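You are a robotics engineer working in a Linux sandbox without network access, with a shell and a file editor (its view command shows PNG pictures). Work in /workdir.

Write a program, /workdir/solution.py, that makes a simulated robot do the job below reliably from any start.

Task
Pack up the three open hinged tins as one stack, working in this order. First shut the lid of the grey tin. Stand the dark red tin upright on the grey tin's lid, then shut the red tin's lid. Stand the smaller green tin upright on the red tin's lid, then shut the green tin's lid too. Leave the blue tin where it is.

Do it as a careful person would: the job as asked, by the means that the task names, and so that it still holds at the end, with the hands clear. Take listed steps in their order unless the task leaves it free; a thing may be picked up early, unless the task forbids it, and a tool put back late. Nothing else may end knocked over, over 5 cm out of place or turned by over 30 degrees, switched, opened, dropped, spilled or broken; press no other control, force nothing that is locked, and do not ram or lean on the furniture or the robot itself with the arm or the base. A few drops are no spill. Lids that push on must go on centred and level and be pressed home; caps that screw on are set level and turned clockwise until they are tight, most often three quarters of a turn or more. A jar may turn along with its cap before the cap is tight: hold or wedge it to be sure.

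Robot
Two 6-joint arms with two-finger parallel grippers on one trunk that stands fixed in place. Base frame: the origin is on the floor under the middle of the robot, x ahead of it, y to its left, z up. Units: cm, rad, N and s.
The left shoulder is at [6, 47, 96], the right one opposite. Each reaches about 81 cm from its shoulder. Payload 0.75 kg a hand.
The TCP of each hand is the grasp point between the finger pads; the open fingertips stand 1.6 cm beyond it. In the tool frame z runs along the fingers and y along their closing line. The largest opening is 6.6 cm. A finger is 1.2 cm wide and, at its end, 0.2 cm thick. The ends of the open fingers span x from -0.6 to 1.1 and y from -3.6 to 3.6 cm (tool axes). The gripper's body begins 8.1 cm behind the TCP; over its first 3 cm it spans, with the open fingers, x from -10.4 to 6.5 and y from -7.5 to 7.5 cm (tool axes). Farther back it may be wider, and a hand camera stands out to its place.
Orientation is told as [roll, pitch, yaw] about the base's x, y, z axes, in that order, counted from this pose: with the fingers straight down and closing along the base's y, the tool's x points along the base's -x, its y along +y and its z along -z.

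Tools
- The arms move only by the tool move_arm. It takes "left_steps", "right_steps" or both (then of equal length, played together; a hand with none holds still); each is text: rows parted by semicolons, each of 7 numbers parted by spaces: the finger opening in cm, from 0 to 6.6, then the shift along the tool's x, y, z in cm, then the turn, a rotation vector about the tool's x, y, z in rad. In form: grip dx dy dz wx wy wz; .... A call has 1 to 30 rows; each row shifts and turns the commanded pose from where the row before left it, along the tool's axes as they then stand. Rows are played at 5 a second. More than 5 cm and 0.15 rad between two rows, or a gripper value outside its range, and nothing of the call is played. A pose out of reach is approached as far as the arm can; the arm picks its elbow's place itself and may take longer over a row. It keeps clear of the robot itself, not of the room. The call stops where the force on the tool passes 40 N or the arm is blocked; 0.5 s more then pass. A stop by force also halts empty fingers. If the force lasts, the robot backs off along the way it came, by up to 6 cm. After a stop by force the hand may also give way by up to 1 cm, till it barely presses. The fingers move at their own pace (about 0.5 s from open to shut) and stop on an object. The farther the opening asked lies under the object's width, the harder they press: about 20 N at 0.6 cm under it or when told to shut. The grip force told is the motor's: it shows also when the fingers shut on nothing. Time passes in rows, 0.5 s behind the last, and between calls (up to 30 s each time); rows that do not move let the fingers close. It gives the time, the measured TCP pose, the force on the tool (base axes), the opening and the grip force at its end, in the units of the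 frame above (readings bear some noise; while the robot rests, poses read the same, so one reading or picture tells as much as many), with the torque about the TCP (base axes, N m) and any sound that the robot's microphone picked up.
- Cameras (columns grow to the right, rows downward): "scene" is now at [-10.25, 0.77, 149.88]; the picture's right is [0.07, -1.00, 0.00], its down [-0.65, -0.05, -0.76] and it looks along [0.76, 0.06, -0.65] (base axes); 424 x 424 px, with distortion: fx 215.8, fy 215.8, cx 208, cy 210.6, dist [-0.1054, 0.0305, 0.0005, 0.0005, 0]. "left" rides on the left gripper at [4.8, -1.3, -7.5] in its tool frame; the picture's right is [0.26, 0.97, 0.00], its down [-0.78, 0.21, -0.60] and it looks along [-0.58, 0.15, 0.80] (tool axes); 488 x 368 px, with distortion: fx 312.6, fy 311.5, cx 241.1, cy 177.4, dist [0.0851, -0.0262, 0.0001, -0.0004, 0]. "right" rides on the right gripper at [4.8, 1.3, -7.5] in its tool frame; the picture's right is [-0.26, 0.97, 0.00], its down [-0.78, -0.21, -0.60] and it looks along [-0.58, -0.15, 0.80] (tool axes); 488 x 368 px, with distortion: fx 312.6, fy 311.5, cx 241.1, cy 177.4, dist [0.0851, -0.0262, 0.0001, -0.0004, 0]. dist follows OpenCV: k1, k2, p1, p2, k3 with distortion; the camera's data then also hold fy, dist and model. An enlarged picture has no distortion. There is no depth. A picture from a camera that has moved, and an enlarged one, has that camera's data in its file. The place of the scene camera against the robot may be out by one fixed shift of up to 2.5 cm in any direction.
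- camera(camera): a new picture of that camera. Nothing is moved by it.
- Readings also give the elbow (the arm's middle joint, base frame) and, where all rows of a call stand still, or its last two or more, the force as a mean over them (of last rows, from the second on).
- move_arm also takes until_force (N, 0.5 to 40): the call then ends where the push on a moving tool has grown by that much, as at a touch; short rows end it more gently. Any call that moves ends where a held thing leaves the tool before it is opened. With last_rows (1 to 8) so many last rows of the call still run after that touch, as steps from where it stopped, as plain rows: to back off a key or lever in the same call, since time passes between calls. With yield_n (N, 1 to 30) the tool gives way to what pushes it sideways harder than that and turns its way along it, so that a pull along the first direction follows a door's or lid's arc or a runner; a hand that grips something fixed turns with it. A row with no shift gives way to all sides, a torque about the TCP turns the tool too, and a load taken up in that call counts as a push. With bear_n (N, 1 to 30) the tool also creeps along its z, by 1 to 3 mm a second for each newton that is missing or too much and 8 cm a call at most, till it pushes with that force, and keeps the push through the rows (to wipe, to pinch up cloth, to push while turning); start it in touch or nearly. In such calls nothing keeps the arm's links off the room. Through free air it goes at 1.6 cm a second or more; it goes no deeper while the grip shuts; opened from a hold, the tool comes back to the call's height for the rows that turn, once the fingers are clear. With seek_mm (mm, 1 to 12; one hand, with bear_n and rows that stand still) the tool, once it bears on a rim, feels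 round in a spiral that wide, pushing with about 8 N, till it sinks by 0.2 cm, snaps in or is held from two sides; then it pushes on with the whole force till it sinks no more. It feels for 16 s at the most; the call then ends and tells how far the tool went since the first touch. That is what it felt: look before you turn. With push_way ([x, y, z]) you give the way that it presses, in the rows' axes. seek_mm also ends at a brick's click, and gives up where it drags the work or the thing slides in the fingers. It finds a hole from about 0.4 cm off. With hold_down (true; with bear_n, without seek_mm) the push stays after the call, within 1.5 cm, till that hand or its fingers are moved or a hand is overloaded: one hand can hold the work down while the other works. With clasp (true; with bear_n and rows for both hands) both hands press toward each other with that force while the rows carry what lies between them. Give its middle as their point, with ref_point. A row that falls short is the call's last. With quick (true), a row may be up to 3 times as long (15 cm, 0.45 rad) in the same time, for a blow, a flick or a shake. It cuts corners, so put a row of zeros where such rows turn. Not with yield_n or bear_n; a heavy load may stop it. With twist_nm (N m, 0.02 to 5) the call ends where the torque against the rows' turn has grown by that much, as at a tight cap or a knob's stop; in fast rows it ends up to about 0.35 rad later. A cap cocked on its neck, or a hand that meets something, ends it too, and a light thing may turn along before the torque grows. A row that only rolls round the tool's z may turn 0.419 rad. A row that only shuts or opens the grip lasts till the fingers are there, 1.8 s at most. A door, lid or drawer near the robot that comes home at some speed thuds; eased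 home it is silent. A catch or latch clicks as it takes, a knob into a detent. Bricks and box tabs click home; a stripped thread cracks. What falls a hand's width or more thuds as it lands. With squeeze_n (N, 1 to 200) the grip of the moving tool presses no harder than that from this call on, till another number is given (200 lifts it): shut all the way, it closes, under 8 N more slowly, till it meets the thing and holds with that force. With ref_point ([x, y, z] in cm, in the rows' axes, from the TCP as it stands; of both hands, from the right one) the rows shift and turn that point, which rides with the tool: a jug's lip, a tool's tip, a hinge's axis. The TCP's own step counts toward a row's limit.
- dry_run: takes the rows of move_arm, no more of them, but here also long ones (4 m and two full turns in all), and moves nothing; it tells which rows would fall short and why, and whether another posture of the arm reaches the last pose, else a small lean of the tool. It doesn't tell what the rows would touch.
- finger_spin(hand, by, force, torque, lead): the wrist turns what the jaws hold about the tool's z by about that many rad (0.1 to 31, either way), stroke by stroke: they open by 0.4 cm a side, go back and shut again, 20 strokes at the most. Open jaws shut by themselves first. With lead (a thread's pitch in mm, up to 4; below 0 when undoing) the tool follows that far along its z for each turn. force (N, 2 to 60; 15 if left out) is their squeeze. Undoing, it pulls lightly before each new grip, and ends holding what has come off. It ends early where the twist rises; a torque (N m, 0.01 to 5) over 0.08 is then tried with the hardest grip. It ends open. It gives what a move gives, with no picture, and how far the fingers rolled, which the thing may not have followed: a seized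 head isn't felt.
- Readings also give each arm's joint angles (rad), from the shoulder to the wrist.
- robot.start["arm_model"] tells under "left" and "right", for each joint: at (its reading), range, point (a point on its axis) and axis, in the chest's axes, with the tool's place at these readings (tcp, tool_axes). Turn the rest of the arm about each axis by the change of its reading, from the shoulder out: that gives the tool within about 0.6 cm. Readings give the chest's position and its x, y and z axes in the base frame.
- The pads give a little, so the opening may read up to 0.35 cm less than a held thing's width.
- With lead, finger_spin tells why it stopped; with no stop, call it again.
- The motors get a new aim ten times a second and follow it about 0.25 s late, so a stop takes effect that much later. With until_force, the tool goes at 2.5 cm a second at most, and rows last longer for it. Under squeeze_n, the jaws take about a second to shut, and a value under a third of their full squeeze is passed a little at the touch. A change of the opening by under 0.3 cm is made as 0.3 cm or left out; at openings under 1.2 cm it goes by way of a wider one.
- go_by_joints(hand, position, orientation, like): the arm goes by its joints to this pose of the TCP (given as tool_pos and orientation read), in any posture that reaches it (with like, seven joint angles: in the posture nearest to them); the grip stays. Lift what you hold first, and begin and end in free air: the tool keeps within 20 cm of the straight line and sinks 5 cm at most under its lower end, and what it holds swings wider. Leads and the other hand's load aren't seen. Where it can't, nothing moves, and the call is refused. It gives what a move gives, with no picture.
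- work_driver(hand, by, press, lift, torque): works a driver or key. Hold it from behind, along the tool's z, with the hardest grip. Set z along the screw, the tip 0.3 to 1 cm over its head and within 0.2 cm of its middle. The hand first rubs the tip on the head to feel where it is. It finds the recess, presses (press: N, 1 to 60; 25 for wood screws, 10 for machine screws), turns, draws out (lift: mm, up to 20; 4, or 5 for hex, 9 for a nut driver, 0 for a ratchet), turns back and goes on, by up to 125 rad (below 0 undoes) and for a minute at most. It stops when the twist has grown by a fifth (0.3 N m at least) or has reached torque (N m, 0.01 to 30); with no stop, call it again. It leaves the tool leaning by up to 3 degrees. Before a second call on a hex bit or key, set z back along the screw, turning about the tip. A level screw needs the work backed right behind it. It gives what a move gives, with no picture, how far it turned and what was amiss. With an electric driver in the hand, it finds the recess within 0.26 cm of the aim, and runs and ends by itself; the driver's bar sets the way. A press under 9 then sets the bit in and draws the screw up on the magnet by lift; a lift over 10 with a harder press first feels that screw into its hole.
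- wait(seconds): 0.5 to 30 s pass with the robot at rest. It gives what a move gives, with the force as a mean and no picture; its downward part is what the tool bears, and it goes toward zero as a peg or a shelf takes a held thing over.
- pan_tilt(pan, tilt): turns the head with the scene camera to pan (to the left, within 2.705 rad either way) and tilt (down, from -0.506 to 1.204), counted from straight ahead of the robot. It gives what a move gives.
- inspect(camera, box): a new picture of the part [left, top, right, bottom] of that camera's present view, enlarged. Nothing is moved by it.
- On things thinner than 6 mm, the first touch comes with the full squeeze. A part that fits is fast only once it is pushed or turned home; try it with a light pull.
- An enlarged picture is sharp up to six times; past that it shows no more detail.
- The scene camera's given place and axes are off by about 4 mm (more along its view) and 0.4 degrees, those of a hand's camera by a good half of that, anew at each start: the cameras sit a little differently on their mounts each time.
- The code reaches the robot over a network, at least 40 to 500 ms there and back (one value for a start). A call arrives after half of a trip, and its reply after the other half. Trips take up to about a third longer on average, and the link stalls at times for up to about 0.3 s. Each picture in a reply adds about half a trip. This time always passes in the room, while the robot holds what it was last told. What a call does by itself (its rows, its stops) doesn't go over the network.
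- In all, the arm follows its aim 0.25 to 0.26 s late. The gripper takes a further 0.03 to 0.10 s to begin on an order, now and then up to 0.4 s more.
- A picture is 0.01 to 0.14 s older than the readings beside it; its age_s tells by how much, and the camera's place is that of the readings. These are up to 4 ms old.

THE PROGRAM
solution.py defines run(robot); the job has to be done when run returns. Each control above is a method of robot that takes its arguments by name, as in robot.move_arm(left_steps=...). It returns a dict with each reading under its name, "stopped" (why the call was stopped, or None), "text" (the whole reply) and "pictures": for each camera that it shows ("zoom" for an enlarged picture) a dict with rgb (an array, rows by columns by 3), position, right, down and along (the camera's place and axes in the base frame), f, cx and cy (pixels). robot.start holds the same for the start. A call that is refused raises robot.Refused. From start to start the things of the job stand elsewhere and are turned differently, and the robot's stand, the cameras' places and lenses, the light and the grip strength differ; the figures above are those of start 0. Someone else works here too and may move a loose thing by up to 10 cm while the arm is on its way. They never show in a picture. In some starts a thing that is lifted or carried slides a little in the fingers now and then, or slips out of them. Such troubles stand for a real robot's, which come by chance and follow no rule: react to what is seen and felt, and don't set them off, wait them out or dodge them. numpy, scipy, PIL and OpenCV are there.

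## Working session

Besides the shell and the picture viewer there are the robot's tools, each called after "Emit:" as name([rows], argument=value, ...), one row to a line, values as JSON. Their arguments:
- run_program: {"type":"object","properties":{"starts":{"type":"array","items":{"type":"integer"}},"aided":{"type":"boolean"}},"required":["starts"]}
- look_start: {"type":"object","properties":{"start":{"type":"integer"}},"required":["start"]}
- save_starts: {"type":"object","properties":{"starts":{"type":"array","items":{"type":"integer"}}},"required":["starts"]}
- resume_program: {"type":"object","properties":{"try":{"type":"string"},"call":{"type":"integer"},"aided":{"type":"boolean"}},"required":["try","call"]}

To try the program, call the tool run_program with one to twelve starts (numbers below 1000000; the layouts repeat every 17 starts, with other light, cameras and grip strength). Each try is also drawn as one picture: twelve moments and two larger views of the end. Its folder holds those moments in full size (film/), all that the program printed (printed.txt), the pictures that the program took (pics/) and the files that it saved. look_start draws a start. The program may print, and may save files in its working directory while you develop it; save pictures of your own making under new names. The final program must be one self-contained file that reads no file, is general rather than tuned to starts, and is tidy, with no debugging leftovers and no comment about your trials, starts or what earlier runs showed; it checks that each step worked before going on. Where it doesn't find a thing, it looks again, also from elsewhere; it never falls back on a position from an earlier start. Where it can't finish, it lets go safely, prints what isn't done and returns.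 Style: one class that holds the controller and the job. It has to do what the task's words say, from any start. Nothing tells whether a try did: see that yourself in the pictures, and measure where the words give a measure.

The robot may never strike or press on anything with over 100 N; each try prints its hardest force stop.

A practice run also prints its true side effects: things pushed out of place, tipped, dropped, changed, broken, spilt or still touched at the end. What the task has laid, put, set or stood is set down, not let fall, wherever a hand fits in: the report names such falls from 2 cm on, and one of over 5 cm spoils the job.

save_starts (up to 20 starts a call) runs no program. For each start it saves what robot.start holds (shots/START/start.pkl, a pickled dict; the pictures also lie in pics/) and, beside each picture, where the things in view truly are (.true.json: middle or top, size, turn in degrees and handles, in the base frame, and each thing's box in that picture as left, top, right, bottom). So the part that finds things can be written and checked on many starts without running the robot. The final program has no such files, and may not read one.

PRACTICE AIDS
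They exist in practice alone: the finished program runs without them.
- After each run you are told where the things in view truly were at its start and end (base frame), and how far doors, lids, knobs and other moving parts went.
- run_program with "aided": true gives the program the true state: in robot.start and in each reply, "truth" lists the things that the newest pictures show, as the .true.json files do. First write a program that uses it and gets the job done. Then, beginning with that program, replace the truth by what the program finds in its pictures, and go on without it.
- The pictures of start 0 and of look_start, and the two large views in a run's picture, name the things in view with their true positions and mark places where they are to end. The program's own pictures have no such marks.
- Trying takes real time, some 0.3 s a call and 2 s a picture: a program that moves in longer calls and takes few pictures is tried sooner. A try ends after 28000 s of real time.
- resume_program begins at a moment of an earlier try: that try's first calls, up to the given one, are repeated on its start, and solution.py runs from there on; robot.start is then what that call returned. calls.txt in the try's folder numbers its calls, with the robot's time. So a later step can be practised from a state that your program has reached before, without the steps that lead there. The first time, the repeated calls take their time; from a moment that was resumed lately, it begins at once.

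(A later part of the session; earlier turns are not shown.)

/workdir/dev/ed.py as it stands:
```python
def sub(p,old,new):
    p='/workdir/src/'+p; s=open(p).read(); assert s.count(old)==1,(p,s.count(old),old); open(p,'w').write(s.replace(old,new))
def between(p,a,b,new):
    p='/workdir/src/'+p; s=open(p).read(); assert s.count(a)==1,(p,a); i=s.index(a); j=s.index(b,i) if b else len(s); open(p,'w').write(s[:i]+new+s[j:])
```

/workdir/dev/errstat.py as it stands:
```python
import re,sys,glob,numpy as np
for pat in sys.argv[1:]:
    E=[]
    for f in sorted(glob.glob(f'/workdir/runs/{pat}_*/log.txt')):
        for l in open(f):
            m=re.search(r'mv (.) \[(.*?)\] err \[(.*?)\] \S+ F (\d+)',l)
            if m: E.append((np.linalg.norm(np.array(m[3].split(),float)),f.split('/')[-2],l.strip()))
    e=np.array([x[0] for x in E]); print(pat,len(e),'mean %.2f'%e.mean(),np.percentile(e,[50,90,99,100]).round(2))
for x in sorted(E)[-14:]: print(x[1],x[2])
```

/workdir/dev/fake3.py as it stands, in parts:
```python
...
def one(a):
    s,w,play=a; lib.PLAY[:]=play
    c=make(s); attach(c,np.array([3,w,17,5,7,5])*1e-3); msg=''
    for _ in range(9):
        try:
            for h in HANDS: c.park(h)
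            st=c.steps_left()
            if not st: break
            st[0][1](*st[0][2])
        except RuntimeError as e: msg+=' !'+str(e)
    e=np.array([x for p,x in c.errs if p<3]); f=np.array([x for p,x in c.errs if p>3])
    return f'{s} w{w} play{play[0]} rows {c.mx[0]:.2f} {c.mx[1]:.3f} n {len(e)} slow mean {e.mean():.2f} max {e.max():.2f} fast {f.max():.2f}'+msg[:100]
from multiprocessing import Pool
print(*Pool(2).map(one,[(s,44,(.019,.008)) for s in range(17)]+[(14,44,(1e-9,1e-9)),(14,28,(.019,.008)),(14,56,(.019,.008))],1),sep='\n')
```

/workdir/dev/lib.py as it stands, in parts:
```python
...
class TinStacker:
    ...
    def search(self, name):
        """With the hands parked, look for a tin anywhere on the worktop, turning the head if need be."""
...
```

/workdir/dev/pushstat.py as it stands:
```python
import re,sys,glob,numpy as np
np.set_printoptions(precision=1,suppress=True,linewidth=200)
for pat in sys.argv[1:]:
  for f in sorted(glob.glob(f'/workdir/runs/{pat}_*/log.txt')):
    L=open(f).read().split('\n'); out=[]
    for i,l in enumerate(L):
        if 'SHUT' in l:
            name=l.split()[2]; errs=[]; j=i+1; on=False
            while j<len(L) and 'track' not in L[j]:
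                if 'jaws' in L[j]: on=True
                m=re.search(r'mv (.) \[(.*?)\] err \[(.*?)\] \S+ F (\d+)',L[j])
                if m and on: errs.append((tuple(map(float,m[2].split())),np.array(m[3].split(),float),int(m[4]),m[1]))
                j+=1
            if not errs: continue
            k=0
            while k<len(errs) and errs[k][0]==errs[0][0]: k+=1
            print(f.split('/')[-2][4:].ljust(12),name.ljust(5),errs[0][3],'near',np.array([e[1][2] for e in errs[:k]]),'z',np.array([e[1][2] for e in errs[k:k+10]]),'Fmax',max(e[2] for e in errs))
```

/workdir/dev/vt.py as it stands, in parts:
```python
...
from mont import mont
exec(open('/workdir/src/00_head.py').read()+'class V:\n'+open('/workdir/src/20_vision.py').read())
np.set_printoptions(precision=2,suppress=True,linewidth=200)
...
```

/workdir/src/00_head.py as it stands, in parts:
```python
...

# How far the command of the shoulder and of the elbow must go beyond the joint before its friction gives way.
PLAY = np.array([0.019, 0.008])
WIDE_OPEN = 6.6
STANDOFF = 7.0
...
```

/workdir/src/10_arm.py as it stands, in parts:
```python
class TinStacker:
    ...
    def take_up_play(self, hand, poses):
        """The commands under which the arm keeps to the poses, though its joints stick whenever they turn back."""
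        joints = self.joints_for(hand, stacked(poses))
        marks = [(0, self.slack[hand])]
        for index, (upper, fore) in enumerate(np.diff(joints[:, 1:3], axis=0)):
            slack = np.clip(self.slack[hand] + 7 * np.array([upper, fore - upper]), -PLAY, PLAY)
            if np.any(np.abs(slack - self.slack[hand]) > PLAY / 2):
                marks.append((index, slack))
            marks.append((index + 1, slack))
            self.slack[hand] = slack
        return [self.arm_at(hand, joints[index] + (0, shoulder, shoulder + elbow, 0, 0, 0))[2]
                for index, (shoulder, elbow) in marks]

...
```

```bash
cd /workdir/dev && python3 - <<'E'
from ed import *
sub('00_head.py','''# How far the command of the shoulder and of the elbow must go beyond the joint before its friction gives way.
PLAY = np.array([0.019, 0.008])
''','''# How far the shoulder's and the elbow's command must lead before friction gives way, and how that grows with reach.
PLAY, PLAY_PER_CM = np.array([0.005, 0.008]), np.array([0.00024, 0.0])
''')
sub('10_arm.py','''            slack = np.clip(self.slack[hand] + 7 * np.array([upper, fore - upper]), -PLAY, PLAY)
            if np.any(np.abs(slack - self.slack[hand]) > PLAY / 2):
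''','''            play = PLAY + PLAY_PER_CM * np.linalg.norm((poses[index].pos - self.links[hand][0])[:2])
            slack = np.clip(self.slack[hand] + 7 * np.array([upper, fore - upper]), -play, play)
            if np.any(np.abs(slack - self.slack[hand]) > play / 2):
''')
E
cd ..; awk 'length>120' src/*.py; ./build.sh dev; cd dev; sed -i 's/s,w,play=a; lib.PLAY\[:\]=play/s,w,play=a/; s/+\[(14,44,(1e-9,1e-9)),/+[/' fake3.py; python3 fake3.py | awk '{print $1,$2,$5,$6,$11,$13,$15,$16,$17,$18,$19,$20}'
```

```text
1353 solution.py
0 w44 3.53 0.122 0.17 0.68 0.79     
1 w44 3.54 0.120 0.17 0.58 0.76     
2 w44 3.52 0.120 0.15 0.60 0.74     
3 w44 3.52 0.121 0.16 0.63 0.70     
4 w44 3.44 0.118 0.16 0.63 0.79     
5 w44 3.51 0.120 0.18 0.59 0.80     
6 w44 3.52 0.121 0.17 0.63 0.79     
7 w44 3.52 0.121 0.17 0.62 0.77     
8 w44 3.47 0.120 0.17 0.59 0.76     
9 w44 3.46 0.119 0.13 0.59 0.73     
10 w44 3.51 0.119 0.16 0.59 0.71     
11 w44 3.44 0.117 0.16 0.62 0.80     
12 w44 3.48 0.119 0.17 0.58 0.76     
13 w44 3.45 0.117 0.17 0.60 0.76     
14 w44 3.44 0.119 0.14 0.52 0.79     
15 w44 3.44 0.119 0.17 0.62 0.76     
16 w44 3.49 0.120 0.15 0.57 0.74     
14 w28 3.44 0.119 0.25 1.01 0.39     
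14 w56 3.49 0.119 0.30 1.15 1.34     
```

Emit:
run_program(starts=[665688,757000,342686,537315,353527,207556,537845,528162,786788,197929,696590,220648])

```text
start 665688: the program ran to its end; ended at 237 s after 191 calls; force stops 0; side effects: none; picture: runs/032_start665688/film.png
truly, at the start (base frame, cm): pocket change tin lid middle [27.5, 5.0, 101.4], turned to 108.0 degrees (shut 0.0, open 108.0); mending tin middle [31.8, 23.0, 94.2], turned 90.0 degrees; mending tin lid middle [25.5, 23.0, 101.4], turned to 108.0 degrees (shut 0.0, open 108.0); plant label tin middle [39.6, -15.3, 94.7], turned -14.0 degrees; plant label tin lid middle [40.9, -9.8, 101.9], turned to 108.0 degrees (shut 0.0, open 108.0); thread spool middle [33.1, 18.1, 93.6], turned 97.0 degrees; thread spool middle [33.1, 22.4, 93.6], turned 83.0 degrees; pocket change tin middle [33.8, 5.0, 94.2], turned 90.0 degrees; brass token middle [35.7, 8.2, 92.0], turned 86.0 degrees; brass token middle [35.6, 4.1, 92.0], turned 93.0 degrees; brass token middle [35.4, 0.4, 92.0], turned 90.0 degrees; flower bulb tin lid middle [56.0, 5.0, 98.4], turned to -0.0 degrees (shut 0.0, open 108.0); plant label middle [38.9, -17.5, 92.0], turned -14.0 degrees; plant label middle [39.4, -15.6, 92.0], turned -13.0 degrees; flower bulb tin middle [55.8, 5.0, 94.7], turned 90.0 degrees; plant label middle [39.9, -13.6, 92.0], turned -14.0 degrees
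truly, at the end (base frame, cm): pocket change tin lid middle [34.0, 5.0, 97.3], turned to -0.0 degrees (shut 0.0, open 108.0); mending tin middle [34.2, 4.4, 100.5], turned 90.0 degrees; mending tin lid middle [34.4, 4.4, 103.6], turned to -0.0 degrees (shut 0.0, open 108.0); plant label tin middle [34.3, 4.7, 107.3], turned 90.0 degrees; plant label tin lid middle [34.5, 4.7, 110.9], turned to -0.0 degrees (shut 0.0, open 108.0)
truly, parts that move: pocket change tin lid turns from 0 (shut) to 108 (open) degrees: 108 at the start, -0 to 108 on the way, -0 at the end; mending tin lid turns from 0 (shut) to 108 (open) degrees: 108 at the start, -0 to 108 on the way, -0 at the end; plant label tin lid turns from 0 (shut) to 108 (open) degrees: 108 at the start, -0 to 108 on the way, -0 at the end; flower bulb tin lid turns from 0 (shut) to 108 (open) degrees: -0 at the start, -0 to -0 on the way, -0 at the end; pan cabinet drawer slides from 0 (shut) to 392 (open) mm: 0 at the start, 0 to 0 on the way, 0 at the end; food box cabinet drawer slides from 0 (shut) to 392 (open) mm: 0 at the start, 0 to 0 on the way, 0 at the end
The three tins are stacked and shut.

start 757000: the program ran to its end; ended at 281 s after 215 calls; force stops 0; side effects: none; picture: runs/032_start757000/film.png
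truly, at the start (base frame, cm): pocket change tin lid middle [46.7, 17.2, 101.4], turned to 108.0 degrees (shut 0.0, open 108.0); mending tin middle [51.0, 35.2, 94.2], turned 90.0 degrees; mending tin lid middle [44.7, 35.2, 101.4], turned to 108.0 degrees (shut 0.0, open 108.0); plant label tin middle [37.0, -0.3, 94.7], turned 174.0 degrees; plant label tin lid middle [36.4, -5.9, 101.9], turned to 108.0 degrees (shut 0.0, open 108.0); thread spool middle [52.3, 30.3, 93.6], turned 97.0 degrees; thread spool middle [52.3, 34.6, 93.6], turned 83.0 degrees; pocket change tin middle [53.0, 17.2, 94.2], turned 90.0 degrees; plant label middle [37.4, 2.0, 92.0], turned 174.0 degrees; plant label middle [37.2, 0.0, 92.0], turned 175.0 degrees; plant label middle [37.0, -2.0, 92.0], turned 174.0 degrees
truly, at the end (base frame, cm): pocket change tin lid middle [53.2, 17.2, 97.3], turned to -0.0 degrees (shut 0.0, open 108.0); mending tin middle [53.5, 17.1, 100.5], turned 90.0 degrees; mending tin lid middle [53.6, 17.1, 103.6], turned to -0.0 degrees (shut 0.0, open 108.0); plant label tin middle [53.9, 17.2, 107.3], turned 88.0 degrees; plant label tin lid middle [54.1, 17.2, 110.9], turned to -0.0 degrees (shut 0.0, open 108.0); thread spool middle [54.8, 16.5, 99.9], turned 83.0 degrees
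truly, parts that move: pocket change tin lid turns from 0 (shut) to 108 (open) degrees: 108 at the start, -0 to 108 on the way, -0 at the end; mending tin lid turns from 0 (shut) to 108 (open) degrees: 108 at the start, -0 to 108 on the way, -0 at the end; plant label tin lid turns from 0 (shut) to 108 (open) degrees: 108 at the start, -0 to 108 on the way, -0 at the end; pan cabinet drawer slides from 0 (shut) to 392 (open) mm: 0 at the start, 0 to 0 on the way, 0 at the end; flower bulb tin lid turns from 0 (shut) to 108 (open) degrees: -0 at the start, -0 to -0 on the way, -0 at the end; food box cabinet drawer slides from 0 (shut) to 392 (open) mm: 0 at the start, 0 to 0 on the way, 0 at the end
The three tins are stacked and shut.

start 342686: the program ran to its end; ended at 297 s after 232 calls; force stops 0; side effects: none; picture: runs/032_start342686/film.png
truly, at the start (base frame, cm): pocket change tin lid middle [34.6, 10.0, 101.4], turned to 108.0 degrees (shut 0.0, open 108.0); mending tin middle [38.9, 28.0, 94.2], turned 90.0 degrees; mending tin lid middle [32.6, 28.0, 101.4], turned to 108.0 degrees (shut 0.0, open 108.0); plant label tin middle [36.0, -15.5, 94.7], turned -87.0 degrees; plant label tin lid middle [41.6, -15.2, 101.9], turned to 108.0 degrees (shut 0.0, open 108.0); thread spool middle [40.2, 23.1, 93.6], turned 97.0 degrees; thread spool middle [40.2, 27.4, 93.6], turned 83.0 degrees; pocket change tin middle [40.9, 10.0, 94.2], turned 90.0 degrees; brass token middle [42.8, 13.2, 92.0], turned 86.0 degrees; brass token middle [42.5, 5.4, 92.0], turned 90.0 degrees; plant label middle [37.7, -15.3, 92.0], turned -87.0 degrees; flower bulb tin lid middle [63.1, 10.0, 98.4], turned to -0.0 degrees (shut 0.0, open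 108.0)
truly, at the end (base frame, cm): pocket change tin lid middle [41.1, 10.0, 97.3], turned to -0.0 degrees (shut 0.0, open 108.0); mending tin middle [41.1, 10.1, 100.5], turned 90.0 degrees; mending tin lid middle [41.3, 10.1, 103.6], turned to -0.0 degrees (shut 0.0, open 108.0); plant label tin middle [41.8, 9.9, 107.3], turned 89.0 degrees; plant label tin lid middle [42.1, 9.9, 110.9], turned to -0.0 degrees (shut 0.0, open 108.0); thread spool middle [42.4, 9.5, 99.9], turned 83.0 degrees
truly, parts that move: pocket change tin lid turns from 0 (shut) to 108 (open) degrees: 108 at the start, -0 to 108 on the way, -0 at the end; mending tin lid turns from 0 (shut) to 108 (open) degrees: 108 at the start, -0 to 108 on the way, -0 at the end; plant label tin lid turns from 0 (shut) to 108 (open) degrees: 108 at the start, -0 to 108 on the way, -0 at the end; flower bulb tin lid turns from 0 (shut) to 108 (open) degrees: -0 at the start, -0 to -0 on the way, -0 at the end; food box cabinet drawer slides from 0 (shut) to 392 (open) mm: 0 at the start, 0 to 0 on the way, 0 at the end; pan cabinet drawer slides from 0 (shut) to 392 (open) mm: 0 at the start, 0 to 0 on the way, 0 at the end
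The three tins are stacked and shut.

start 537315: the program ran to its end; ended at 262 s after 186 calls; force stops 0; side effects: none; picture: runs/032_start537315/film.png
truly, at the start (base frame, cm): pocket change tin lid middle [46.7, 15.6, 101.4], turned to 108.0 degrees (shut 0.0, open 108.0); mending tin middle [51.0, 33.6, 94.2], turned 90.0 degrees; mending tin lid middle [44.7, 33.6, 101.4], turned to 108.0 degrees (shut 0.0, open 108.0); plant label tin middle [42.9, -8.8, 94.7], turned 89.0 degrees; plant label tin lid middle [37.3, -8.8, 101.9], turned to 108.0 degrees (shut 0.0, open 108.0); thread spool middle [52.3, 28.7, 93.6], turned 97.0 degrees; pocket change tin middle [53.0, 15.6, 94.2], turned 90.0 degrees; thread spool middle [52.3, 33.0, 93.6], turned 83.0 degrees
truly, at the end (base frame, cm): pocket change tin lid middle [53.2, 15.6, 97.3], turned to -0.0 degrees (shut 0.0, open 108.0); mending tin middle [53.5, 15.4, 100.5], turned 90.0 degrees; mending tin lid middle [53.7, 15.4, 103.6], turned to -0.0 degrees (shut 0.0, open 108.0); plant label tin middle [53.7, 15.6, 107.3], turned 89.0 degrees; plant label tin lid middle [53.9, 15.6, 110.9], turned to -0.0 degrees (shut 0.0, open 108.0)
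truly, parts that move: pocket change tin lid turns from 0 (shut) to 108 (open) degrees: 108 at the start, -0 to 108 on the way, -0 at the end; mending tin lid turns from 0 (shut) to 108 (open) degrees: 108 at the start, -0 to 108 on the way, -0 at the end; plant label tin lid turns from 0 (shut) to 108 (open) degrees: 108 at the start, -0 to 108 on the way, -0 at the end; food box cabinet drawer slides from 0 (shut) to 392 (open) mm: 0 at the start, 0 to 0 on the way, 0 at the end; flower bulb tin lid turns from 0 (shut) to 108 (open) degrees: -0 at the start, -0 to -0 on the way, -0 at the end; pan cabinet drawer slides from 0 (shut) to 392 (open) mm: 0 at the start, 0 to 0 on the way, 0 at the end
The three tins are stacked and shut.

start 353527: the program ran to its end; ended at 295 s after 185 calls; force stops 0; side effects: none; picture: runs/032_start353527/film.png
truly, at the start (base frame, cm): pocket change tin lid middle [46.7, 12.1, 101.4], turned to 108.0 degrees (shut 0.0, open 108.0); mending tin middle [51.0, 30.1, 94.2], turned 90.0 degrees; mending tin lid middle [44.7, 30.1, 101.4], turned to 108.0 degrees (shut 0.0, open 108.0); plant label tin middle [37.8, -10.3, 94.7], turned 83.0 degrees; plant label tin lid middle [32.2, -9.6, 101.9], turned to 108.0 degrees (shut 0.0, open 108.0); thread spool middle [52.3, 25.2, 93.6], turned 97.0 degrees; thread spool middle [52.3, 29.5, 93.6], turned 83.0 degrees; pocket change tin middle [53.0, 12.1, 94.2], turned 90.0 degrees
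truly, at the end (base frame, cm): pocket change tin lid middle [53.2, 12.1, 97.3], turned to -0.0 degrees (shut 0.0, open 108.0); mending tin middle [53.6, 12.0, 100.5], turned 90.0 degrees; mending tin lid middle [53.7, 12.0, 103.6], turned to -0.0 degrees (shut 0.0, open 108.0); plant label tin middle [54.5, 12.2, 107.3], turned 90.0 degrees; plant label tin lid middle [54.7, 12.2, 110.9], turned to -0.0 degrees (shut 0.0, open 108.0)
truly, parts that move: pocket change tin lid turns from 0 (shut) to 108 (open) degrees: 108 at the start, -0 to 108 on the way, -0 at the end; mending tin lid turns from 0 (shut) to 108 (open) degrees: 108 at the start, -0 to 108 on the way, -0 at the end; plant label tin lid turns from 0 (shut) to 108 (open) degrees: 108 at the start, -0 to 108 on the way, -0 at the end; flower bulb tin lid turns from 0 (shut) to 108 (open) degrees: -0 at the start, -0 to -0 on the way, -0 at the end; pan cabinet drawer slides from 0 (shut) to 392 (open) mm: 0 at the start, 0 to 0 on the way, 0 at the end; food box cabinet drawer slides from 0 (shut) to 392 (open) mm: 0 at the start, 0 to 0 on the way, 0 at the end
The three tins are stacked and shut.

start 207556: the program ran to its end; ended at 303 s after 220 calls; force stops 0; side effects: none; picture: runs/032_start207556/film.png
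truly, at the start (base frame, cm): pocket change tin lid middle [41.7, 10.0, 101.4], turned to 108.0 degrees (shut 0.0, open 108.0); mending tin middle [46.0, 28.0, 94.2], turned 90.0 degrees; mending tin lid middle [39.7, 28.0, 101.4], turned to 108.0 degrees (shut 0.0, open 108.0); plant label tin middle [49.5, -10.8, 94.7], turned 14.0 degrees; plant label tin lid middle [48.2, -5.3, 101.9], turned to 108.0 degrees (shut 0.0, open 108.0); thread spool middle [47.3, 23.1, 93.6], turned 97.0 degrees; thread spool middle [47.3, 27.4, 93.6], turned 83.0 degrees; pocket change tin middle [48.0, 10.0, 94.2], turned 90.0 degrees; brass token middle [49.9, 13.2, 92.0], turned 86.0 degrees
truly, at the end (base frame, cm): pocket change tin lid middle [48.2, 10.0, 97.3], turned to -0.0 degrees (shut 0.0, open 108.0); mending tin middle [48.8, 9.8, 100.5], turned 90.0 degrees; mending tin lid middle [48.9, 9.8, 103.6], turned to -0.0 degrees (shut 0.0, open 108.0); plant label tin middle [49.1, 9.9, 107.3], turned 90.0 degrees; plant label tin lid middle [49.3, 9.9, 110.9], turned to -0.0 degrees (shut 0.0, open 108.0)
truly, parts that move: pocket change tin lid turns from 0 (shut) to 108 (open) degrees: 108 at the start, -0 to 108 on the way, -0 at the end; mending tin lid turns from 0 (shut) to 108 (open) degrees: 108 at the start, -0 to 108 on the way, -0 at the end; plant label tin lid turns from 0 (shut) to 108 (open) degrees: 108 at the start, -0 to 108 on the way, -0 at the end; flower bulb tin lid turns from 0 (shut) to 108 (open) degrees: -0 at the start, -0 to -0 on the way, -0 at the end; pan cabinet drawer slides from 0 (shut) to 392 (open) mm: 0 at the start, 0 to 0 on the way, 0 at the end; food box cabinet drawer slides from 0 (shut) to 392 (open) mm: 0 at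 the start, 0 to 0 on the way, 0 at the end
The three tins are stacked and shut.

start 537845: the program ran to its end; ended at 269 s after 221 calls; force stops 0; side effects: none; picture: runs/032_start537845/film.png
truly, at the start (base frame, cm): pocket change tin lid middle [46.7, 10.0, 101.4], turned to 108.0 degrees (shut 0.0, open 108.0); mending tin middle [51.0, 28.0, 94.2], turned 90.0 degrees; mending tin lid middle [44.7, 28.0, 101.4], turned to 108.0 degrees (shut 0.0, open 108.0); plant label tin middle [49.7, -9.4, 94.7], turned 61.0 degrees; plant label tin lid middle [44.8, -6.7, 101.9], turned to 108.0 degrees (shut 0.0, open 108.0); thread spool middle [52.3, 23.1, 93.6], turned 97.0 degrees; thread spool middle [52.3, 27.4, 93.6], turned 83.0 degrees; pocket change tin middle [53.0, 10.0, 94.2], turned 90.0 degrees
truly, at the end (base frame, cm): pocket change tin lid middle [53.2, 10.0, 97.3], turned to -0.0 degrees (shut 0.0, open 108.0); mending tin middle [52.7, 9.9, 100.5], turned 89.0 degrees; mending tin lid middle [52.9, 9.9, 103.6], turned to -0.0 degrees (shut 0.0, open 108.0); plant label tin middle [53.1, 10.1, 107.3], turned 90.0 degrees; plant label tin lid middle [53.4, 10.1, 110.9], turned to -0.0 degrees (shut 0.0, open 108.0)
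truly, parts that move: pocket change tin lid turns from 0 (shut) to 108 (open) degrees: 108 at the start, -0 to 108 on the way, -0 at the end; mending tin lid turns from 0 (shut) to 108 (open) degrees: 108 at the start, -0 to 108 on the way, -0 at the end; plant label tin lid turns from 0 (shut) to 108 (open) degrees: 108 at the start, -0 to 108 on the way, -0 at the end; food box cabinet drawer slides from 0 (shut) to 392 (open) mm: 0 at the start, 0 to 0 on the way, 0 at the end; pan cabinet drawer slides from 0 (shut) to 392 (open) mm: 0 at the start, 0 to 0 on the way, 0 at the end; flower bulb tin lid turns from 0 (shut) to 108 (open) degrees: -0 at the start, -0 to -0 on the way, -0 at the end
The three tins are stacked and shut.

start 528162: the program ran to its end; ended at 275 s after 221 calls; force stops 0; side effects: none; picture: runs/032_start528162/film.png
truly, at the start (base frame, cm): pocket change tin lid middle [42.9, 10.0, 101.4], turned to 108.0 degrees (shut 0.0, open 108.0); mending tin middle [47.2, 28.0, 94.2], turned 90.0 degrees; mending tin lid middle [40.9, 28.0, 101.4], turned to 108.0 degrees (shut 0.0, open 108.0); plant label tin middle [54.7, -18.3, 94.7], turned 113.0 degrees; plant label tin lid middle [49.5, -20.5, 101.9], turned to 108.0 degrees (shut 0.0, open 108.0); thread spool middle [48.5, 23.1, 93.6], turned 97.0 degrees
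truly, at the end (base frame, cm): pocket change tin lid middle [49.4, 10.0, 97.3], turned to -0.0 degrees (shut 0.0, open 108.0); mending tin middle [49.9, 10.1, 100.5], turned 90.0 degrees; mending tin lid middle [50.0, 10.1, 103.6], turned to -0.0 degrees (shut 0.0, open 108.0); plant label tin middle [50.6, 10.2, 107.3], turned 90.0 degrees; plant label tin lid middle [50.9, 10.2, 110.9], turned to -0.0 degrees (shut 0.0, open 108.0)
truly, parts that move: pocket change tin lid turns from 0 (shut) to 108 (open) degrees: 108 at the start, -0 to 108 on the way, -0 at the end; mending tin lid turns from 0 (shut) to 108 (open) degrees: 108 at the start, -0 to 108 on the way, -0 at the end; plant label tin lid turns from 0 (shut) to 108 (open) degrees: 108 at the start, -0 to 108 on the way, -0 at the end; flower bulb tin lid turns from 0 (shut) to 108 (open) degrees: -0 at the start, -0 to -0 on the way, -0 at the end; food box cabinet drawer slides from 0 (shut) to 392 (open) mm: 0 at the start, 0 to 0 on the way, 0 at the end; pan cabinet drawer slides from 0 (shut) to 392 (open) mm: 0 at the start, 0 to 0 on the way, 0 at the end
The three tins are stacked and shut.

start 786788: the program ran to its end; ended at 345 s after 249 calls; force stops 0; side effects: none; picture: runs/032_start786788/film.png
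truly, at the start (base frame, cm): pocket change tin lid middle [43.3, 5.0, 101.4], turned to 108.0 degrees (shut 0.0, open 108.0); mending tin middle [47.6, 23.0, 94.2], turned 90.0 degrees; mending tin lid middle [41.3, 23.0, 101.4], turned to 108.0 degrees (shut 0.0, open 108.0); plant label tin middle [45.9, -23.5, 94.7], turned -69.0 degrees; plant label tin lid middle [51.1, -21.5, 101.9], turned to 108.0 degrees (shut 0.0, open 108.0); plant label middle [47.4, -22.7, 92.0], turned -69.0 degrees
truly, at the end (base frame, cm): pocket change tin lid middle [49.8, 5.0, 97.3], turned to -0.0 degrees (shut 0.0, open 108.0); mending tin middle [49.8, 4.9, 100.5], turned 91.0 degrees; mending tin lid middle [50.0, 4.9, 103.6], turned to -0.0 degrees (shut 0.0, open 108.0); plant label tin middle [50.5, 5.1, 107.3], turned 91.0 degrees; plant label tin lid middle [50.7, 5.1, 110.9], turned to -0.0 degrees (shut 0.0, open 108.0)
truly, parts that move: pocket change tin lid turns from 0 (shut) to 108 (open) degrees: 108 at the start, -0 to 108 on the way, -0 at the end; mending tin lid turns from 0 (shut) to 108 (open) degrees: 108 at the start, -0 to 108 on the way, -0 at the end; plant label tin lid turns from 0 (shut) to 108 (open) degrees: 108 at the start, -0 to 108 on the way, -0 at the end; flower bulb tin lid turns from 0 (shut) to 108 (open) degrees: -0 at the start, -0 to -0 on the way, -0 at the end; pan cabinet drawer slides from 0 (shut) to 392 (open) mm: 0 at the start, 0 to 0 on the way, 0 at the end; food box cabinet drawer slides from 0 (shut) to 392 (open) mm: 0 at the start, 0 to 0 on the way, 0 at the end
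The three tins are stacked and shut.

start 197929: the program ran to its end; ended at 290 s after 190 calls; force stops 0; side effects: none; picture: runs/032_start197929/film.png
truly, at the start (base frame, cm): pocket change tin lid middle [40.4, 5.0, 101.4], turned to 108.0 degrees (shut 0.0, open 108.0); mending tin middle [44.7, 23.0, 94.2], turned 90.0 degrees; mending tin lid middle [38.4, 23.0, 101.4], turned to 108.0 degrees (shut 0.0, open 108.0); plant label tin middle [45.5, -23.4, 94.7], turned 92.0 degrees; plant label tin lid middle [39.9, -23.6, 101.9], turned to 108.0 degrees (shut 0.0, open 108.0); thread spool middle [46.0, 18.1, 93.6], turned 97.0 degrees; pan cabinet drawer middle [48.5, 39.0, 77.0], slid to 0.0 (shut 0.0, open 39.2)
truly, at the end (base frame, cm): pocket change tin lid middle [47.0, 4.9, 97.3], turned to -0.0 degrees (shut 0.0, open 108.0); mending tin middle [47.7, 4.8, 100.5], turned 90.0 degrees; mending tin lid middle [47.9, 4.8, 103.6], turned to -0.0 degrees (shut 0.0, open 108.0); plant label tin middle [48.2, 4.9, 107.3], turned 90.0 degrees; plant label tin lid middle [48.5, 4.9, 110.9], turned to -0.0 degrees (shut 0.0, open 108.0)
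truly, parts that move: pocket change tin lid turns from 0 (shut) to 108 (open) degrees: 108 at the start, -0 to 108 on the way, -0 at the end; mending tin lid turns from 0 (shut) to 108 (open) degrees: 108 at the start, -0 to 108 on the way, -0 at the end; plant label tin lid turns from 0 (shut) to 108 (open) degrees: 108 at the start, -0 to 108 on the way, -0 at the end; pan cabinet drawer slides from 0 (shut) to 392 (open) mm: 0 at the start, 0 to 0 on the way, 0 at the end; food box cabinet drawer slides from 0 (shut) to 392 (open) mm: 0 at the start, 0 to 0 on the way, 0 at the end; flower bulb tin lid turns from 0 (shut) to 108 (open) degrees: -0 at the start, -0 to -0 on the way, -0 at the end
The three tins are stacked and shut.

start 696590: the program ran to its end; ended at 278 s after 190 calls; force stops 0; side effects: none; picture: runs/032_start696590/film.png
truly, at the start (base frame, cm): pocket change tin lid middle [40.4, 5.0, 101.4], turned to 108.0 degrees (shut 0.0, open 108.0); mending tin middle [44.7, 23.0, 94.2], turned 90.0 degrees; mending tin lid middle [38.4, 23.0, 101.4], turned to 108.0 degrees (shut 0.0, open 108.0); plant label tin middle [45.5, -23.4, 94.7], turned 92.0 degrees; plant label tin lid middle [39.9, -23.6, 101.9], turned to 108.0 degrees (shut 0.0, open 108.0); thread spool middle [46.0, 18.1, 93.6], turned 97.0 degrees; pan cabinet drawer middle [48.5, 39.0, 77.0], slid to 0.0 (shut 0.0, open 39.2)
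truly, at the end (base frame, cm): pocket change tin lid middle [46.9, 5.0, 97.3], turned to -0.0 degrees (shut 0.0, open 108.0); mending tin middle [47.3, 4.6, 100.5], turned 89.0 degrees; mending tin lid middle [47.5, 4.6, 103.6], turned to -0.0 degrees (shut 0.0, open 108.0); plant label tin middle [48.2, 4.8, 107.3], turned 89.0 degrees; plant label tin lid middle [48.5, 4.8, 110.9], turned to -0.0 degrees (shut 0.0, open 108.0)
truly, parts that move: pocket change tin lid turns from 0 (shut) to 108 (open) degrees: 108 at the start, -0 to 108 on the way, -0 at the end; mending tin lid turns from 0 (shut) to 108 (open) degrees: 108 at the start, -0 to 108 on the way, -0 at the end; plant label tin lid turns from 0 (shut) to 108 (open) degrees: 108 at the start, -0 to 108 on the way, -0 at the end; pan cabinet drawer slides from 0 (shut) to 392 (open) mm: 0 at the start, 0 to 0 on the way, 0 at the end; food box cabinet drawer slides from 0 (shut) to 392 (open) mm: 0 at the start, 0 to 0 on the way, 0 at the end; flower bulb tin lid turns from 0 (shut) to 108 (open) degrees: -0 at the start, -0 to -0 on the way, -0 at the end
The three tins are stacked and shut.

start 220648: the program ran to its end; ended at 270 s after 222 calls; force stops 0; side effects: none; picture: runs/032_start220648/film.png
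truly, at the start (base frame, cm): pocket change tin lid middle [32.1, 5.0, 101.4], turned to 108.0 degrees (shut 0.0, open 108.0); mending tin middle [36.4, 23.0, 94.2], turned 90.0 degrees; mending tin lid middle [30.1, 23.0, 101.4], turned to 108.0 degrees (shut 0.0, open 108.0); plant label tin middle [40.3, -14.2, 94.7], turned -10.0 degrees; plant label tin lid middle [41.3, -8.7, 101.9], turned to 108.0 degrees (shut 0.0, open 108.0); thread spool middle [37.7, 22.4, 93.6], turned 83.0 degrees; thread spool middle [37.7, 18.1, 93.6], turned 97.0 degrees; plant label middle [39.8, -16.4, 92.0], turned -10.0 degrees; plant label middle [40.1, -14.5, 92.0], turned -9.0 degrees; plant label middle [40.4, -12.5, 92.0], turned -10.0 degrees; pan cabinet drawer middle [48.5, 39.0, 77.0], slid to 0.0 (shut 0.0, open 39.2)
truly, at the end (base frame, cm): pocket change tin lid middle [38.6, 5.0, 97.3], turned to -0.0 degrees (shut 0.0, open 108.0); mending tin middle [39.1, 5.0, 100.5], turned 91.0 degrees; mending tin lid middle [39.2, 5.0, 103.6], turned to -0.0 degrees (shut 0.0, open 108.0); plant label tin middle [39.7, 5.3, 107.3], turned 90.0 degrees; plant label tin lid middle [39.9, 5.3, 110.9], turned to -0.0 degrees (shut 0.0, open 108.0)
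truly, parts that move: pocket change tin lid turns from 0 (shut) to 108 (open) degrees: 108 at the start, -0 to 108 on the way, -0 at the end; mending tin lid turns from 0 (shut) to 108 (open) degrees: 108 at the start, -0 to 108 on the way, -0 at the end; plant label tin lid turns from 0 (shut) to 108 (open) degrees: 108 at the start, -0 to 108 on the way, -0 at the end; pan cabinet drawer slides from 0 (shut) to 392 (open) mm: 0 at the start, 0 to 0 on the way, 0 at the end; flower bulb tin lid turns from 0 (shut) to 108 (open) degrees: -0 at the start, -0 to -0 on the way, -0 at the end; food box cabinet drawer slides from 0 (shut) to 392 (open) mm: 0 at the start, 0 to 0 on the way, 0 at the end
The three tins are stacked and shut.
```

```bash
cd /workdir && cat > dev/drift.py <<'E'
import re,sys,glob,numpy as np
np.set_printoptions(precision=1,suppress=True,linewidth=200)
for pat in sys.argv[1:]:
  R={'red':[],'green':[]}
  for f in sorted(glob.glob(f'/workdir/runs/{pat}_*/log.txt')):
    L=open(f).read().split('\n')
    def pos(l): return np.array(re.search(r'\[(.*?)\]',l)[1].split(),float)
    o=f.split('/')[-2][9:].ljust(8)
    for n,b in (('red','grey'),('green','red')):
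        s=[i for i,l in enumerate(L) if 'SHUT '+n in l]
        if not s: continue
        s=s[0]
        hs=[pos(l) for l in L[:s] if 'held#' in l and n in l]; below=[pos(l) for l in L[:s] if 'track#' in l and ' '+b+' ' in l][-1]
        t1=[pos(l) for l in L[:s] if 'track#' in l and ' '+n+' ' in l][-1]; t2=[pos(l) for l in L[s:] if 'track#' in l and ' '+n+' ' in l]
        if not t2: continue
        r=[hs[-2][0]-below[0],hs[-1][0]-hs[-2][0],t1[0]-hs[-1][0],t2[0][0]-t1[0]]; R[n].append(r); o+=f' {n} {np.array(r)}'.ljust(32)
    if pat==sys.argv[-1]: print(o)
  print(pat,'hover, touch, release, shut',{n:np.mean(r,0).round(2).tolist() for n,r in R.items()})
E
python3 dev/drift.py 029 032; python3 dev/errstat.py 032 | head -8; grep -h "!!\|STOP\|short\|slip" runs/032_*/log.txt | head; python3 dev/pushstat.py 032 | awk '{$1="";print}' | head -40
```

```text
029 hover, touch, release, shut {'red': [-0.09, 0.05, 0.34, 0.06], 'green': [-0.1, 0.08, 0.43, 0.06]}
197929   red [0.1 0.3 0.5 0.2]           green [-0.2 -0.   0.8  0.1]    
207556   red [-0.2  0.2  0.4  0.6]       green [-0.1 -0.   0.6  0. ]    
220648   red [ 0.2 -0.1  0.5  0.2]       green [0.  0.1 0.9 0. ]        
342686   red [-0.1  0.1  0.2  0. ]       green [0.2 0.3 0.4 0. ]        
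353527   red [-0.2  0.   0.5  0.3]       green [0.  0.2 1.  0. ]        
528162   red [-0.   0.1  0.4  0.4]       green [ 0.   0.2  0.9 -0. ]    
537315   red [0.  0.1 0.3 0.2]           green [-0.1 -0.2  0.3  0.4]    
537845   red [-0.7  0.3  0.3  0. ]       green [ 0.   0.1  0.5 -0.1]    
665688   red [-0.1  0.3  0.4 -0. ]       green [-0.1  0.   0.   0.5]    
696590   red [-0.1  0.2  0.3  0.3]       green [0.2 0.2 0.8 0. ]        
757000   red [-0.5  0.2  0.3  0.1]       green [-0.   0.   0.7 -0. ]    
786788   red [-0.2  0.1  0.5  0. ]       green [-0.1  0.1  0.9  0. ]    
032 hover, touch, release, shut {'red': [-0.15, 0.14, 0.38, 0.2], 'green': [-0.01, 0.08, 0.65, 0.08]}
032 1274 mean 0.26 [0.21 0.48 0.85 1.86]
032_start353527 192.2    mv l [ 31.44   7.32 115.12] err [ 0.05  0.08 -0.84] 1.3 F 16 str 0.00
032_start757000 194.7    mv l [ 27.89   2.36 118.38] err [ 0.17 -0.21 -0.81] 1.5 F 18 str 0.00
032_start197929 234.7    mv r [ 41.89   5.15 119.34] err [ 0.34  0.25 -0.77] 0.7 F 26 str 0.68
032_start665688 30.8    mv r [ 28.18  -7.11 113.16] err [-0.24  0.13 -0.84] 1.8 F 15 str 0.00
032_start220648 180.7    mv r [ 42.29 -14.53  99.1 ] err [ 0.14  0.25 -0.85] 0.8 F 9 str 0.00
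032_start696590 118.7    mv l [ 41.27   4.35 113.54] err [ 0.24  0.04 -0.88] 1.0 F 21 str 0.10
032_start528162 101.0    mv l [ 42.31  14.54 116.56] err [ 0.16 -0.25 -0.87] 0.9 F 10 str 0.00
 grey l near [-0.] z [ 0.3 -0.1 -0.1 0.2 -0.2 -0.1 0.2 -0.3 0.1 0.3] Fmax 21
 red l near [-0.1] z [ 0.2 -0.1 -0. 0.1 -0.1 -0. -0. -0.1 0. 0.1] Fmax 21
 green l near [-0.1] z [ 0.1 0. -0. -0. 0.1 -0.1 0. -0.1 0.1 -0. ] Fmax 21
 grey l near [0.] z [-0.1 -0.2 0.2 -0.1 -0.1 -0.1 0.1 -0.1 -0.1 0. ] Fmax 21
 red l near [0.1] z [ 0. 0.1 0.2 -0.2 -0.2 0.1 -0. 0. 0.1 -0. ] Fmax 19
 green l near [0.1] z [-0. 0. 0.2 -0.1 -0.2 0.2 -0.2 0. 0. -0.1] Fmax 18
 grey l near [-0.1] z [-0. -0. -0. 0.1 -0.1 0. -0. -0. -0.1 0.2] Fmax 17
 red l near [0.] z [ 0. -0.1 0. -0.2 0.2 -0.2 -0.1 0.1 0. 0.1] Fmax 17
 green l near [0.1] z [-0.2 0.1 -0. 0.1 -0.1 -0.1 0. 0.1 -0.1 0.1] Fmax 19
 grey l near [-0.1] z [ 0.2 0. -0.1 0. 0. -0. -0. -0. 0.1 0.1] Fmax 20
 red l near [0.1] z [ 0.1 0. -0.1 -0. 0.1 -0.2 0. 0. 0.1 0.2] Fmax 18
 green l near [ 0.3 -0.3 0.1] z [ 0.1 0.1 -0.2 0.1 -0.1 0.1 -0.1 -0.1 0. 0.1] Fmax 20
 grey l near [0.2] z [-0.1 -0.1 -0. 0. 0.1 -0.1 0. -0.1 -0.1 -0. ] Fmax 24
 red l near [-0.1] z [ 0. -0. 0.1 -0.1 -0.2 0.1 0. -0.1 -0.1 -0.1] Fmax 22
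 green l near [0.1] z [ 0.1 -0. -0.1 0.1 -0.2 0.1 0. -0. 0. -0. ] Fmax 26
 grey l near [0.1] z [-0.1 -0.1 -0. -0. 0.1 -0.1 0.1 -0.1 0.1 -0.2] Fmax 20
 red l near [0.1] z [-0.1 0. 0.1 -0.1 0. -0.1 0.1 -0.1 0. 0. ] Fmax 19
 green l near [0.2 0. ] z [-0.1 -0. -0.1 -0.1 0. -0. -0.5 0.2 0.3 0.1] Fmax 22
 grey l near [0.2] z [-0.1 -0.1 -0.3 0.2 0.1 -0.1 -0. -0.2 0. 0. ] Fmax 20
 red l near [0.2] z [-0. -0.1 -0.1 0.1 -0. -0.1 -0.1 0. -0.1 -0.1] Fmax 20
 green l near [0.2] z [ 0. -0.2 -0. -0.1 0. 0.1 -0.1 -0.1 -0.1 0.2] Fmax 22
 grey l near [ 0.3 -0.1] z [ 0.1 -0.1 -0.3 0.1 0.3 -0.2 0. -0.2 -0.2 0.2] Fmax 21
 red l near [ 0.3 -0. ] z [-0.2 -0. -0.3 0.3 -0. 0. -0.2 0. 0.1 0.1] Fmax 21
 green l near [0.1] z [-0.1 -0.1 0.1 0. 0. 0. -0.2 0.1 -0.1 0.1] Fmax 21
 grey r near [0.1] z [ 0. 0.3 -0.2 0.1 0.1 -0.3 0. 0.1 0.1 -0.1] Fmax 20
 red l near [0.1] z [-0.1 -0. 0. 0.1 0. -0.1 0.1 -0.1 -0.1 0.1] Fmax 19
 green l near [0.3] z [ 0.2 -0.3 0.1 -0.1 -0. -0.1 0. -0. 0.1 0.4] Fmax 19
 grey l near [0.1] z [ 0.2 -0.2 0.1 -0.1 0. -0.1 0.1 -0.2 0. 0.3] Fmax 21
 red l near [0.] z [-0.2 0.1 -0. 0. 0. -0. -0. -0.2 0.1 0.3] Fmax 20
 green l near [0.1] z [ 0.1 0.1 -0. 0.1 -0.1 -0. 0.1 0. -0. 0.2] Fmax 20
 grey l near [0.2] z [ 0. -0.2 -0. -0. 0.1 -0.1 0.1 -0.2 0.1 0.1] Fmax 20
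 red l near [0.1] z [ 0.1 -0.1 0.2 -0.1 -0.1 -0. -0.1 0.1 0.1 0.2] Fmax 19
 green l near [0.1] z [ 0. 0. 0.2 0.1 -0.4 0.1 0. -0. -0.4 0.6] Fmax 23
 grey l near [0.3] z [-0.2 0. -0.1 0.2 -0. 0. -0.2 0. -0.1 0.1] Fmax 22
 red l near [0.1] z [-0.1 -0.1 0.1 0. 0. -0.2 -0.2 -0. -0.2 0.4] Fmax 25
 green l near [-0.1] z [-0.1 -0.1 0.1 0.3 -0.5 0.1 -0. -0. -0.3 0.2] Fmax 23
 green l near [-0.1] z [-0.1 -0. 0.1 0. -0.2 0.1 -0.1 -0.4 -0.2 0.8] Fmax 22
```

```bash
cd /workdir && for s in 353527 528162 665688; do grep -n "MOVE green" runs/032_start$s/log.txt | tail -1 | cut -c1-200; n=$(grep -n "release" runs/032_start$s/log.txt | tail -1 | cut -d: -f1); sed -n "$((n-6)),$((n+4))p" runs/032_start$s/log.txt | cut -c1-150; done
```

```text
113: 183.6 MOVE green left [ 0.    6.04 11.98] z [-0.94 -0.1  -0.33] x [ 0.34 -0.29 -0.89] 6.0
 225.3  moved?#62 False red [53.47 12.83 98.59] yaw 89.6 tilt 0.0 lid 1.7 ag 0.97  w 0.66
 228.2    mv l [ 47.87  12.62 117.9 ] err [ 0.06  0.1  -0.21] 0.4 F 9 str 0.05
 228.2  held#63  green [ 53.46  13.01 106.61] yaw 89.8 tilt 0.4 lid 108.5 ag 0.91  w 0.66
 228.2  touching [ 47.93  12.72 117.69] [6.9, -2.6, 5.7]
 233.1  touched [ 47.98  12.62 116.54] [5.2, -0.9, 6.7]
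 233.1  held#64  green [ 53.63  12.84 105.64] yaw 89.8 tilt 0.6 lid 108.6 ag 0.83  w 0.66
 233.1  release 
 238.6    mv l [ 47.96  12.62 120.08] err [ 0.05  0.11 -0.11] 1.0 F 18 str 0.19
 240.4    mv l [ 47.44  16.87 121.48] err [-0.21 -0.15  0.12] 0.3 F 22 str 0.06
 245.4    mv l [ 27.51  48.17 119.32] err [0.25 0.28 0.07] 1.7 F 14 str 0.72
 247.8  track#65 True green [ 54.6   13.   104.87] yaw 89.9 tilt 0.0 lid 110.1 ag 0.86  
152: 189.5 MOVE green left [ 0.    5.94 12.02] z [-0.87 -0.14 -0.48] x [ 0.5  -0.25 -0.83] 6.0
 218.7  moved?#75 False red [50.2  11.35 97.89] yaw 90.0 tilt 0.0 lid 0.4 ag 1.00  w 0.64
 220.7    mv l [ 44.33  11.12 117.25] err [-0.07  0.13  0.05] 0.4 F 7 str 0.00
 220.7  held#76  green [ 50.17  11.42 106.2 ] yaw 89.9 tilt 0.0 lid 108.1 ag 1.00  w 0.64
 220.7  touching [ 44.26  11.25 117.3 ] [2.2, -1.1, 6.4]
 224.9  touched [ 44.33  11.08 115.85] [12.0, -6.1, 13.8]
 224.9  held#77  green [ 50.35  11.24 104.89] yaw 90.0 tilt 0.9 lid 108.1 ag 1.00  w 0.64
 224.9  release 
 228.5    mv l [ 44.29  11.21 118.88] err [0.14 0.05 0.09] 0.7 F 19 str 0.10
 230.1    mv l [ 43.71  15.11 121.05] err [-0.1  -0.17 -0.18] 0.4 F 10 str 0.06
 234.6    mv l [ 27.92  48.53 119.14] err [-0.01  0.13  0.28] 2.0 F 13 str 0.73
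 236.8  track#78 True green [ 51.25  11.38 104.16] yaw 89.3 tilt 0.0 lid 107.3 ag 1.00  
116: 148.8 MOVE green right [ 1.   -3.85  5.  ] z [ 0.77  0.   -0.64] x [-0.64 -0.   -0.77] 4.4
 182.3  moved?#63 False red [35.39  3.95 98.13] yaw 90.1 tilt 0.0 lid 1.3 ag 1.00  w 0.23
 183.9    mv r [ 38.93   6.46 111.58] err [ 0.07  0.06 -0.06] 0.6 F 30 str 1.01
 183.9  held#64  green [ 35.32   3.98 106.41] yaw 90.4 tilt 1.1 lid 104.7 ag 1.00  w 0.23
 183.9  touching [ 39.     6.52 111.51] [-17.9, -21.1, -11.6]
 188.2  touched [ 39.01   6.81 110.38] [-5.4, -4.8, -2.8]
 188.2  held#65  green [ 35.35   4.27 105.24] yaw 90.3 tilt 0.2 lid 101.7 ag 1.00  w 0.23
 188.2  release 
 191.8    mv r [ 38.98   6.71 113.72] err [ 0.31  0.53 -1.76] 1.6 F 29 str 1.29
 193.7    mv r [ 39.11   3.09 116.39] err [-0.14  0.1   0.02] 0.5 F 30 str 1.06
 197.9    mv r [ 28.33 -47.14 119.1 ] err [ 0.01 -0.47 -0.15] 1.9 F 13 str 0.72
 199.3  track#66 True green [ 35.39   4.33 104.4 ] yaw 90.7 tilt 0.0 lid 104.6 ag 1.00  
```

```bash
cd /workdir
cat > dev/margins.py <<'E'
import re,sys,glob,numpy as np,collections
D=collections.defaultdict(list)
for pat in sys.argv[1:]:
    for f in sorted(glob.glob(f'/workdir/runs/{pat}_*/log.txt')):
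        st=f.split('/')[-2]
        for l in open(f):
            m=re.search(r'(search|track|held)#(\d+) (True|False|) ?(\w+) .* lid (\S+) ag (\S+)',l)
            if m: D[m[1]+' '+m[4]].append((float(m[6]),st[4:]+'#'+m[2]))
            if m and m[1]=='track' and m[4]!='blue' and 0<float(m[5])<30: D['shutlid'].append((-float(m[5]),st[4:]+'#'+m[2]))
            m=re.search(r'tab#(\d+) (\S+)',l)
            if m: D['tab'].append((float(m[2]),st[4:]+'#'+m[1]))
            m=re.search(r'locate#(\d+) \w+ (\w+)',l)
            if m: D['locate'].append((float(m[2]=='True'),st[4:]+'#'+m[1]))
            if '!!' in l or 'STOP' in l or 'moved?' in l and 'True' in l: print(st,l[:150].strip())
for k,v in sorted(D.items()): print(k.ljust(13),len(v),' '.join('%.2f@%s'%(a,b[5:]) for a,b in sorted(v)[:4]), 'fails %d'%sum(a==0 for a,_ in v) if k=='locate' else '')
E
python3 dev/margins.py 029 031 032 | grep -v "^029_start75256"
```

```text
held green    228 0.00@602453#70 0.00@602453#70 0.00@757000#68 0.70@756877#65 
held red      156 0.57@756877#42 0.68@353527#34 0.74@602453#34 0.80@351135#34 
locate        137 0.00@342686#55 0.00@347022#67 0.00@351135#55 0.00@353527#54 fails 15
search blue   30 0.55@777584#12 0.56@223280#12 0.59@790131#12 0.60@353527#12 
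search green  30 0.77@397604#6 0.79@756877#14 0.81@777584#6 0.89@207556#6 
search grey   31 0.77@75256#42 0.81@757000#9 0.91@977802#9 0.93@537315#9 
search red    30 0.77@602453#3 0.78@757000#3 0.81@602453#3 0.82@756877#3 
shutlid       103 -13.40@786788#84 -2.50@378158#52 -2.30@378158#64 -1.90@353527#72 
tab           89 0.53@351135#25 0.66@665688#49 0.67@223280#48 0.67@342686#25 
track blue    234 0.00@187184#80 0.00@187184#87 0.00@197929#68 0.00@197929#75 
track green   234 0.77@397604#14 0.77@397604#19 0.77@397604#26 0.77@397604#43 
track grey    234 0.00@75256#35 0.58@757000#28 0.70@757000#16 0.70@757000#21 
track red     234 0.75@602453#15 0.75@602453#20 0.76@602453#27 0.77@602453#15 
```

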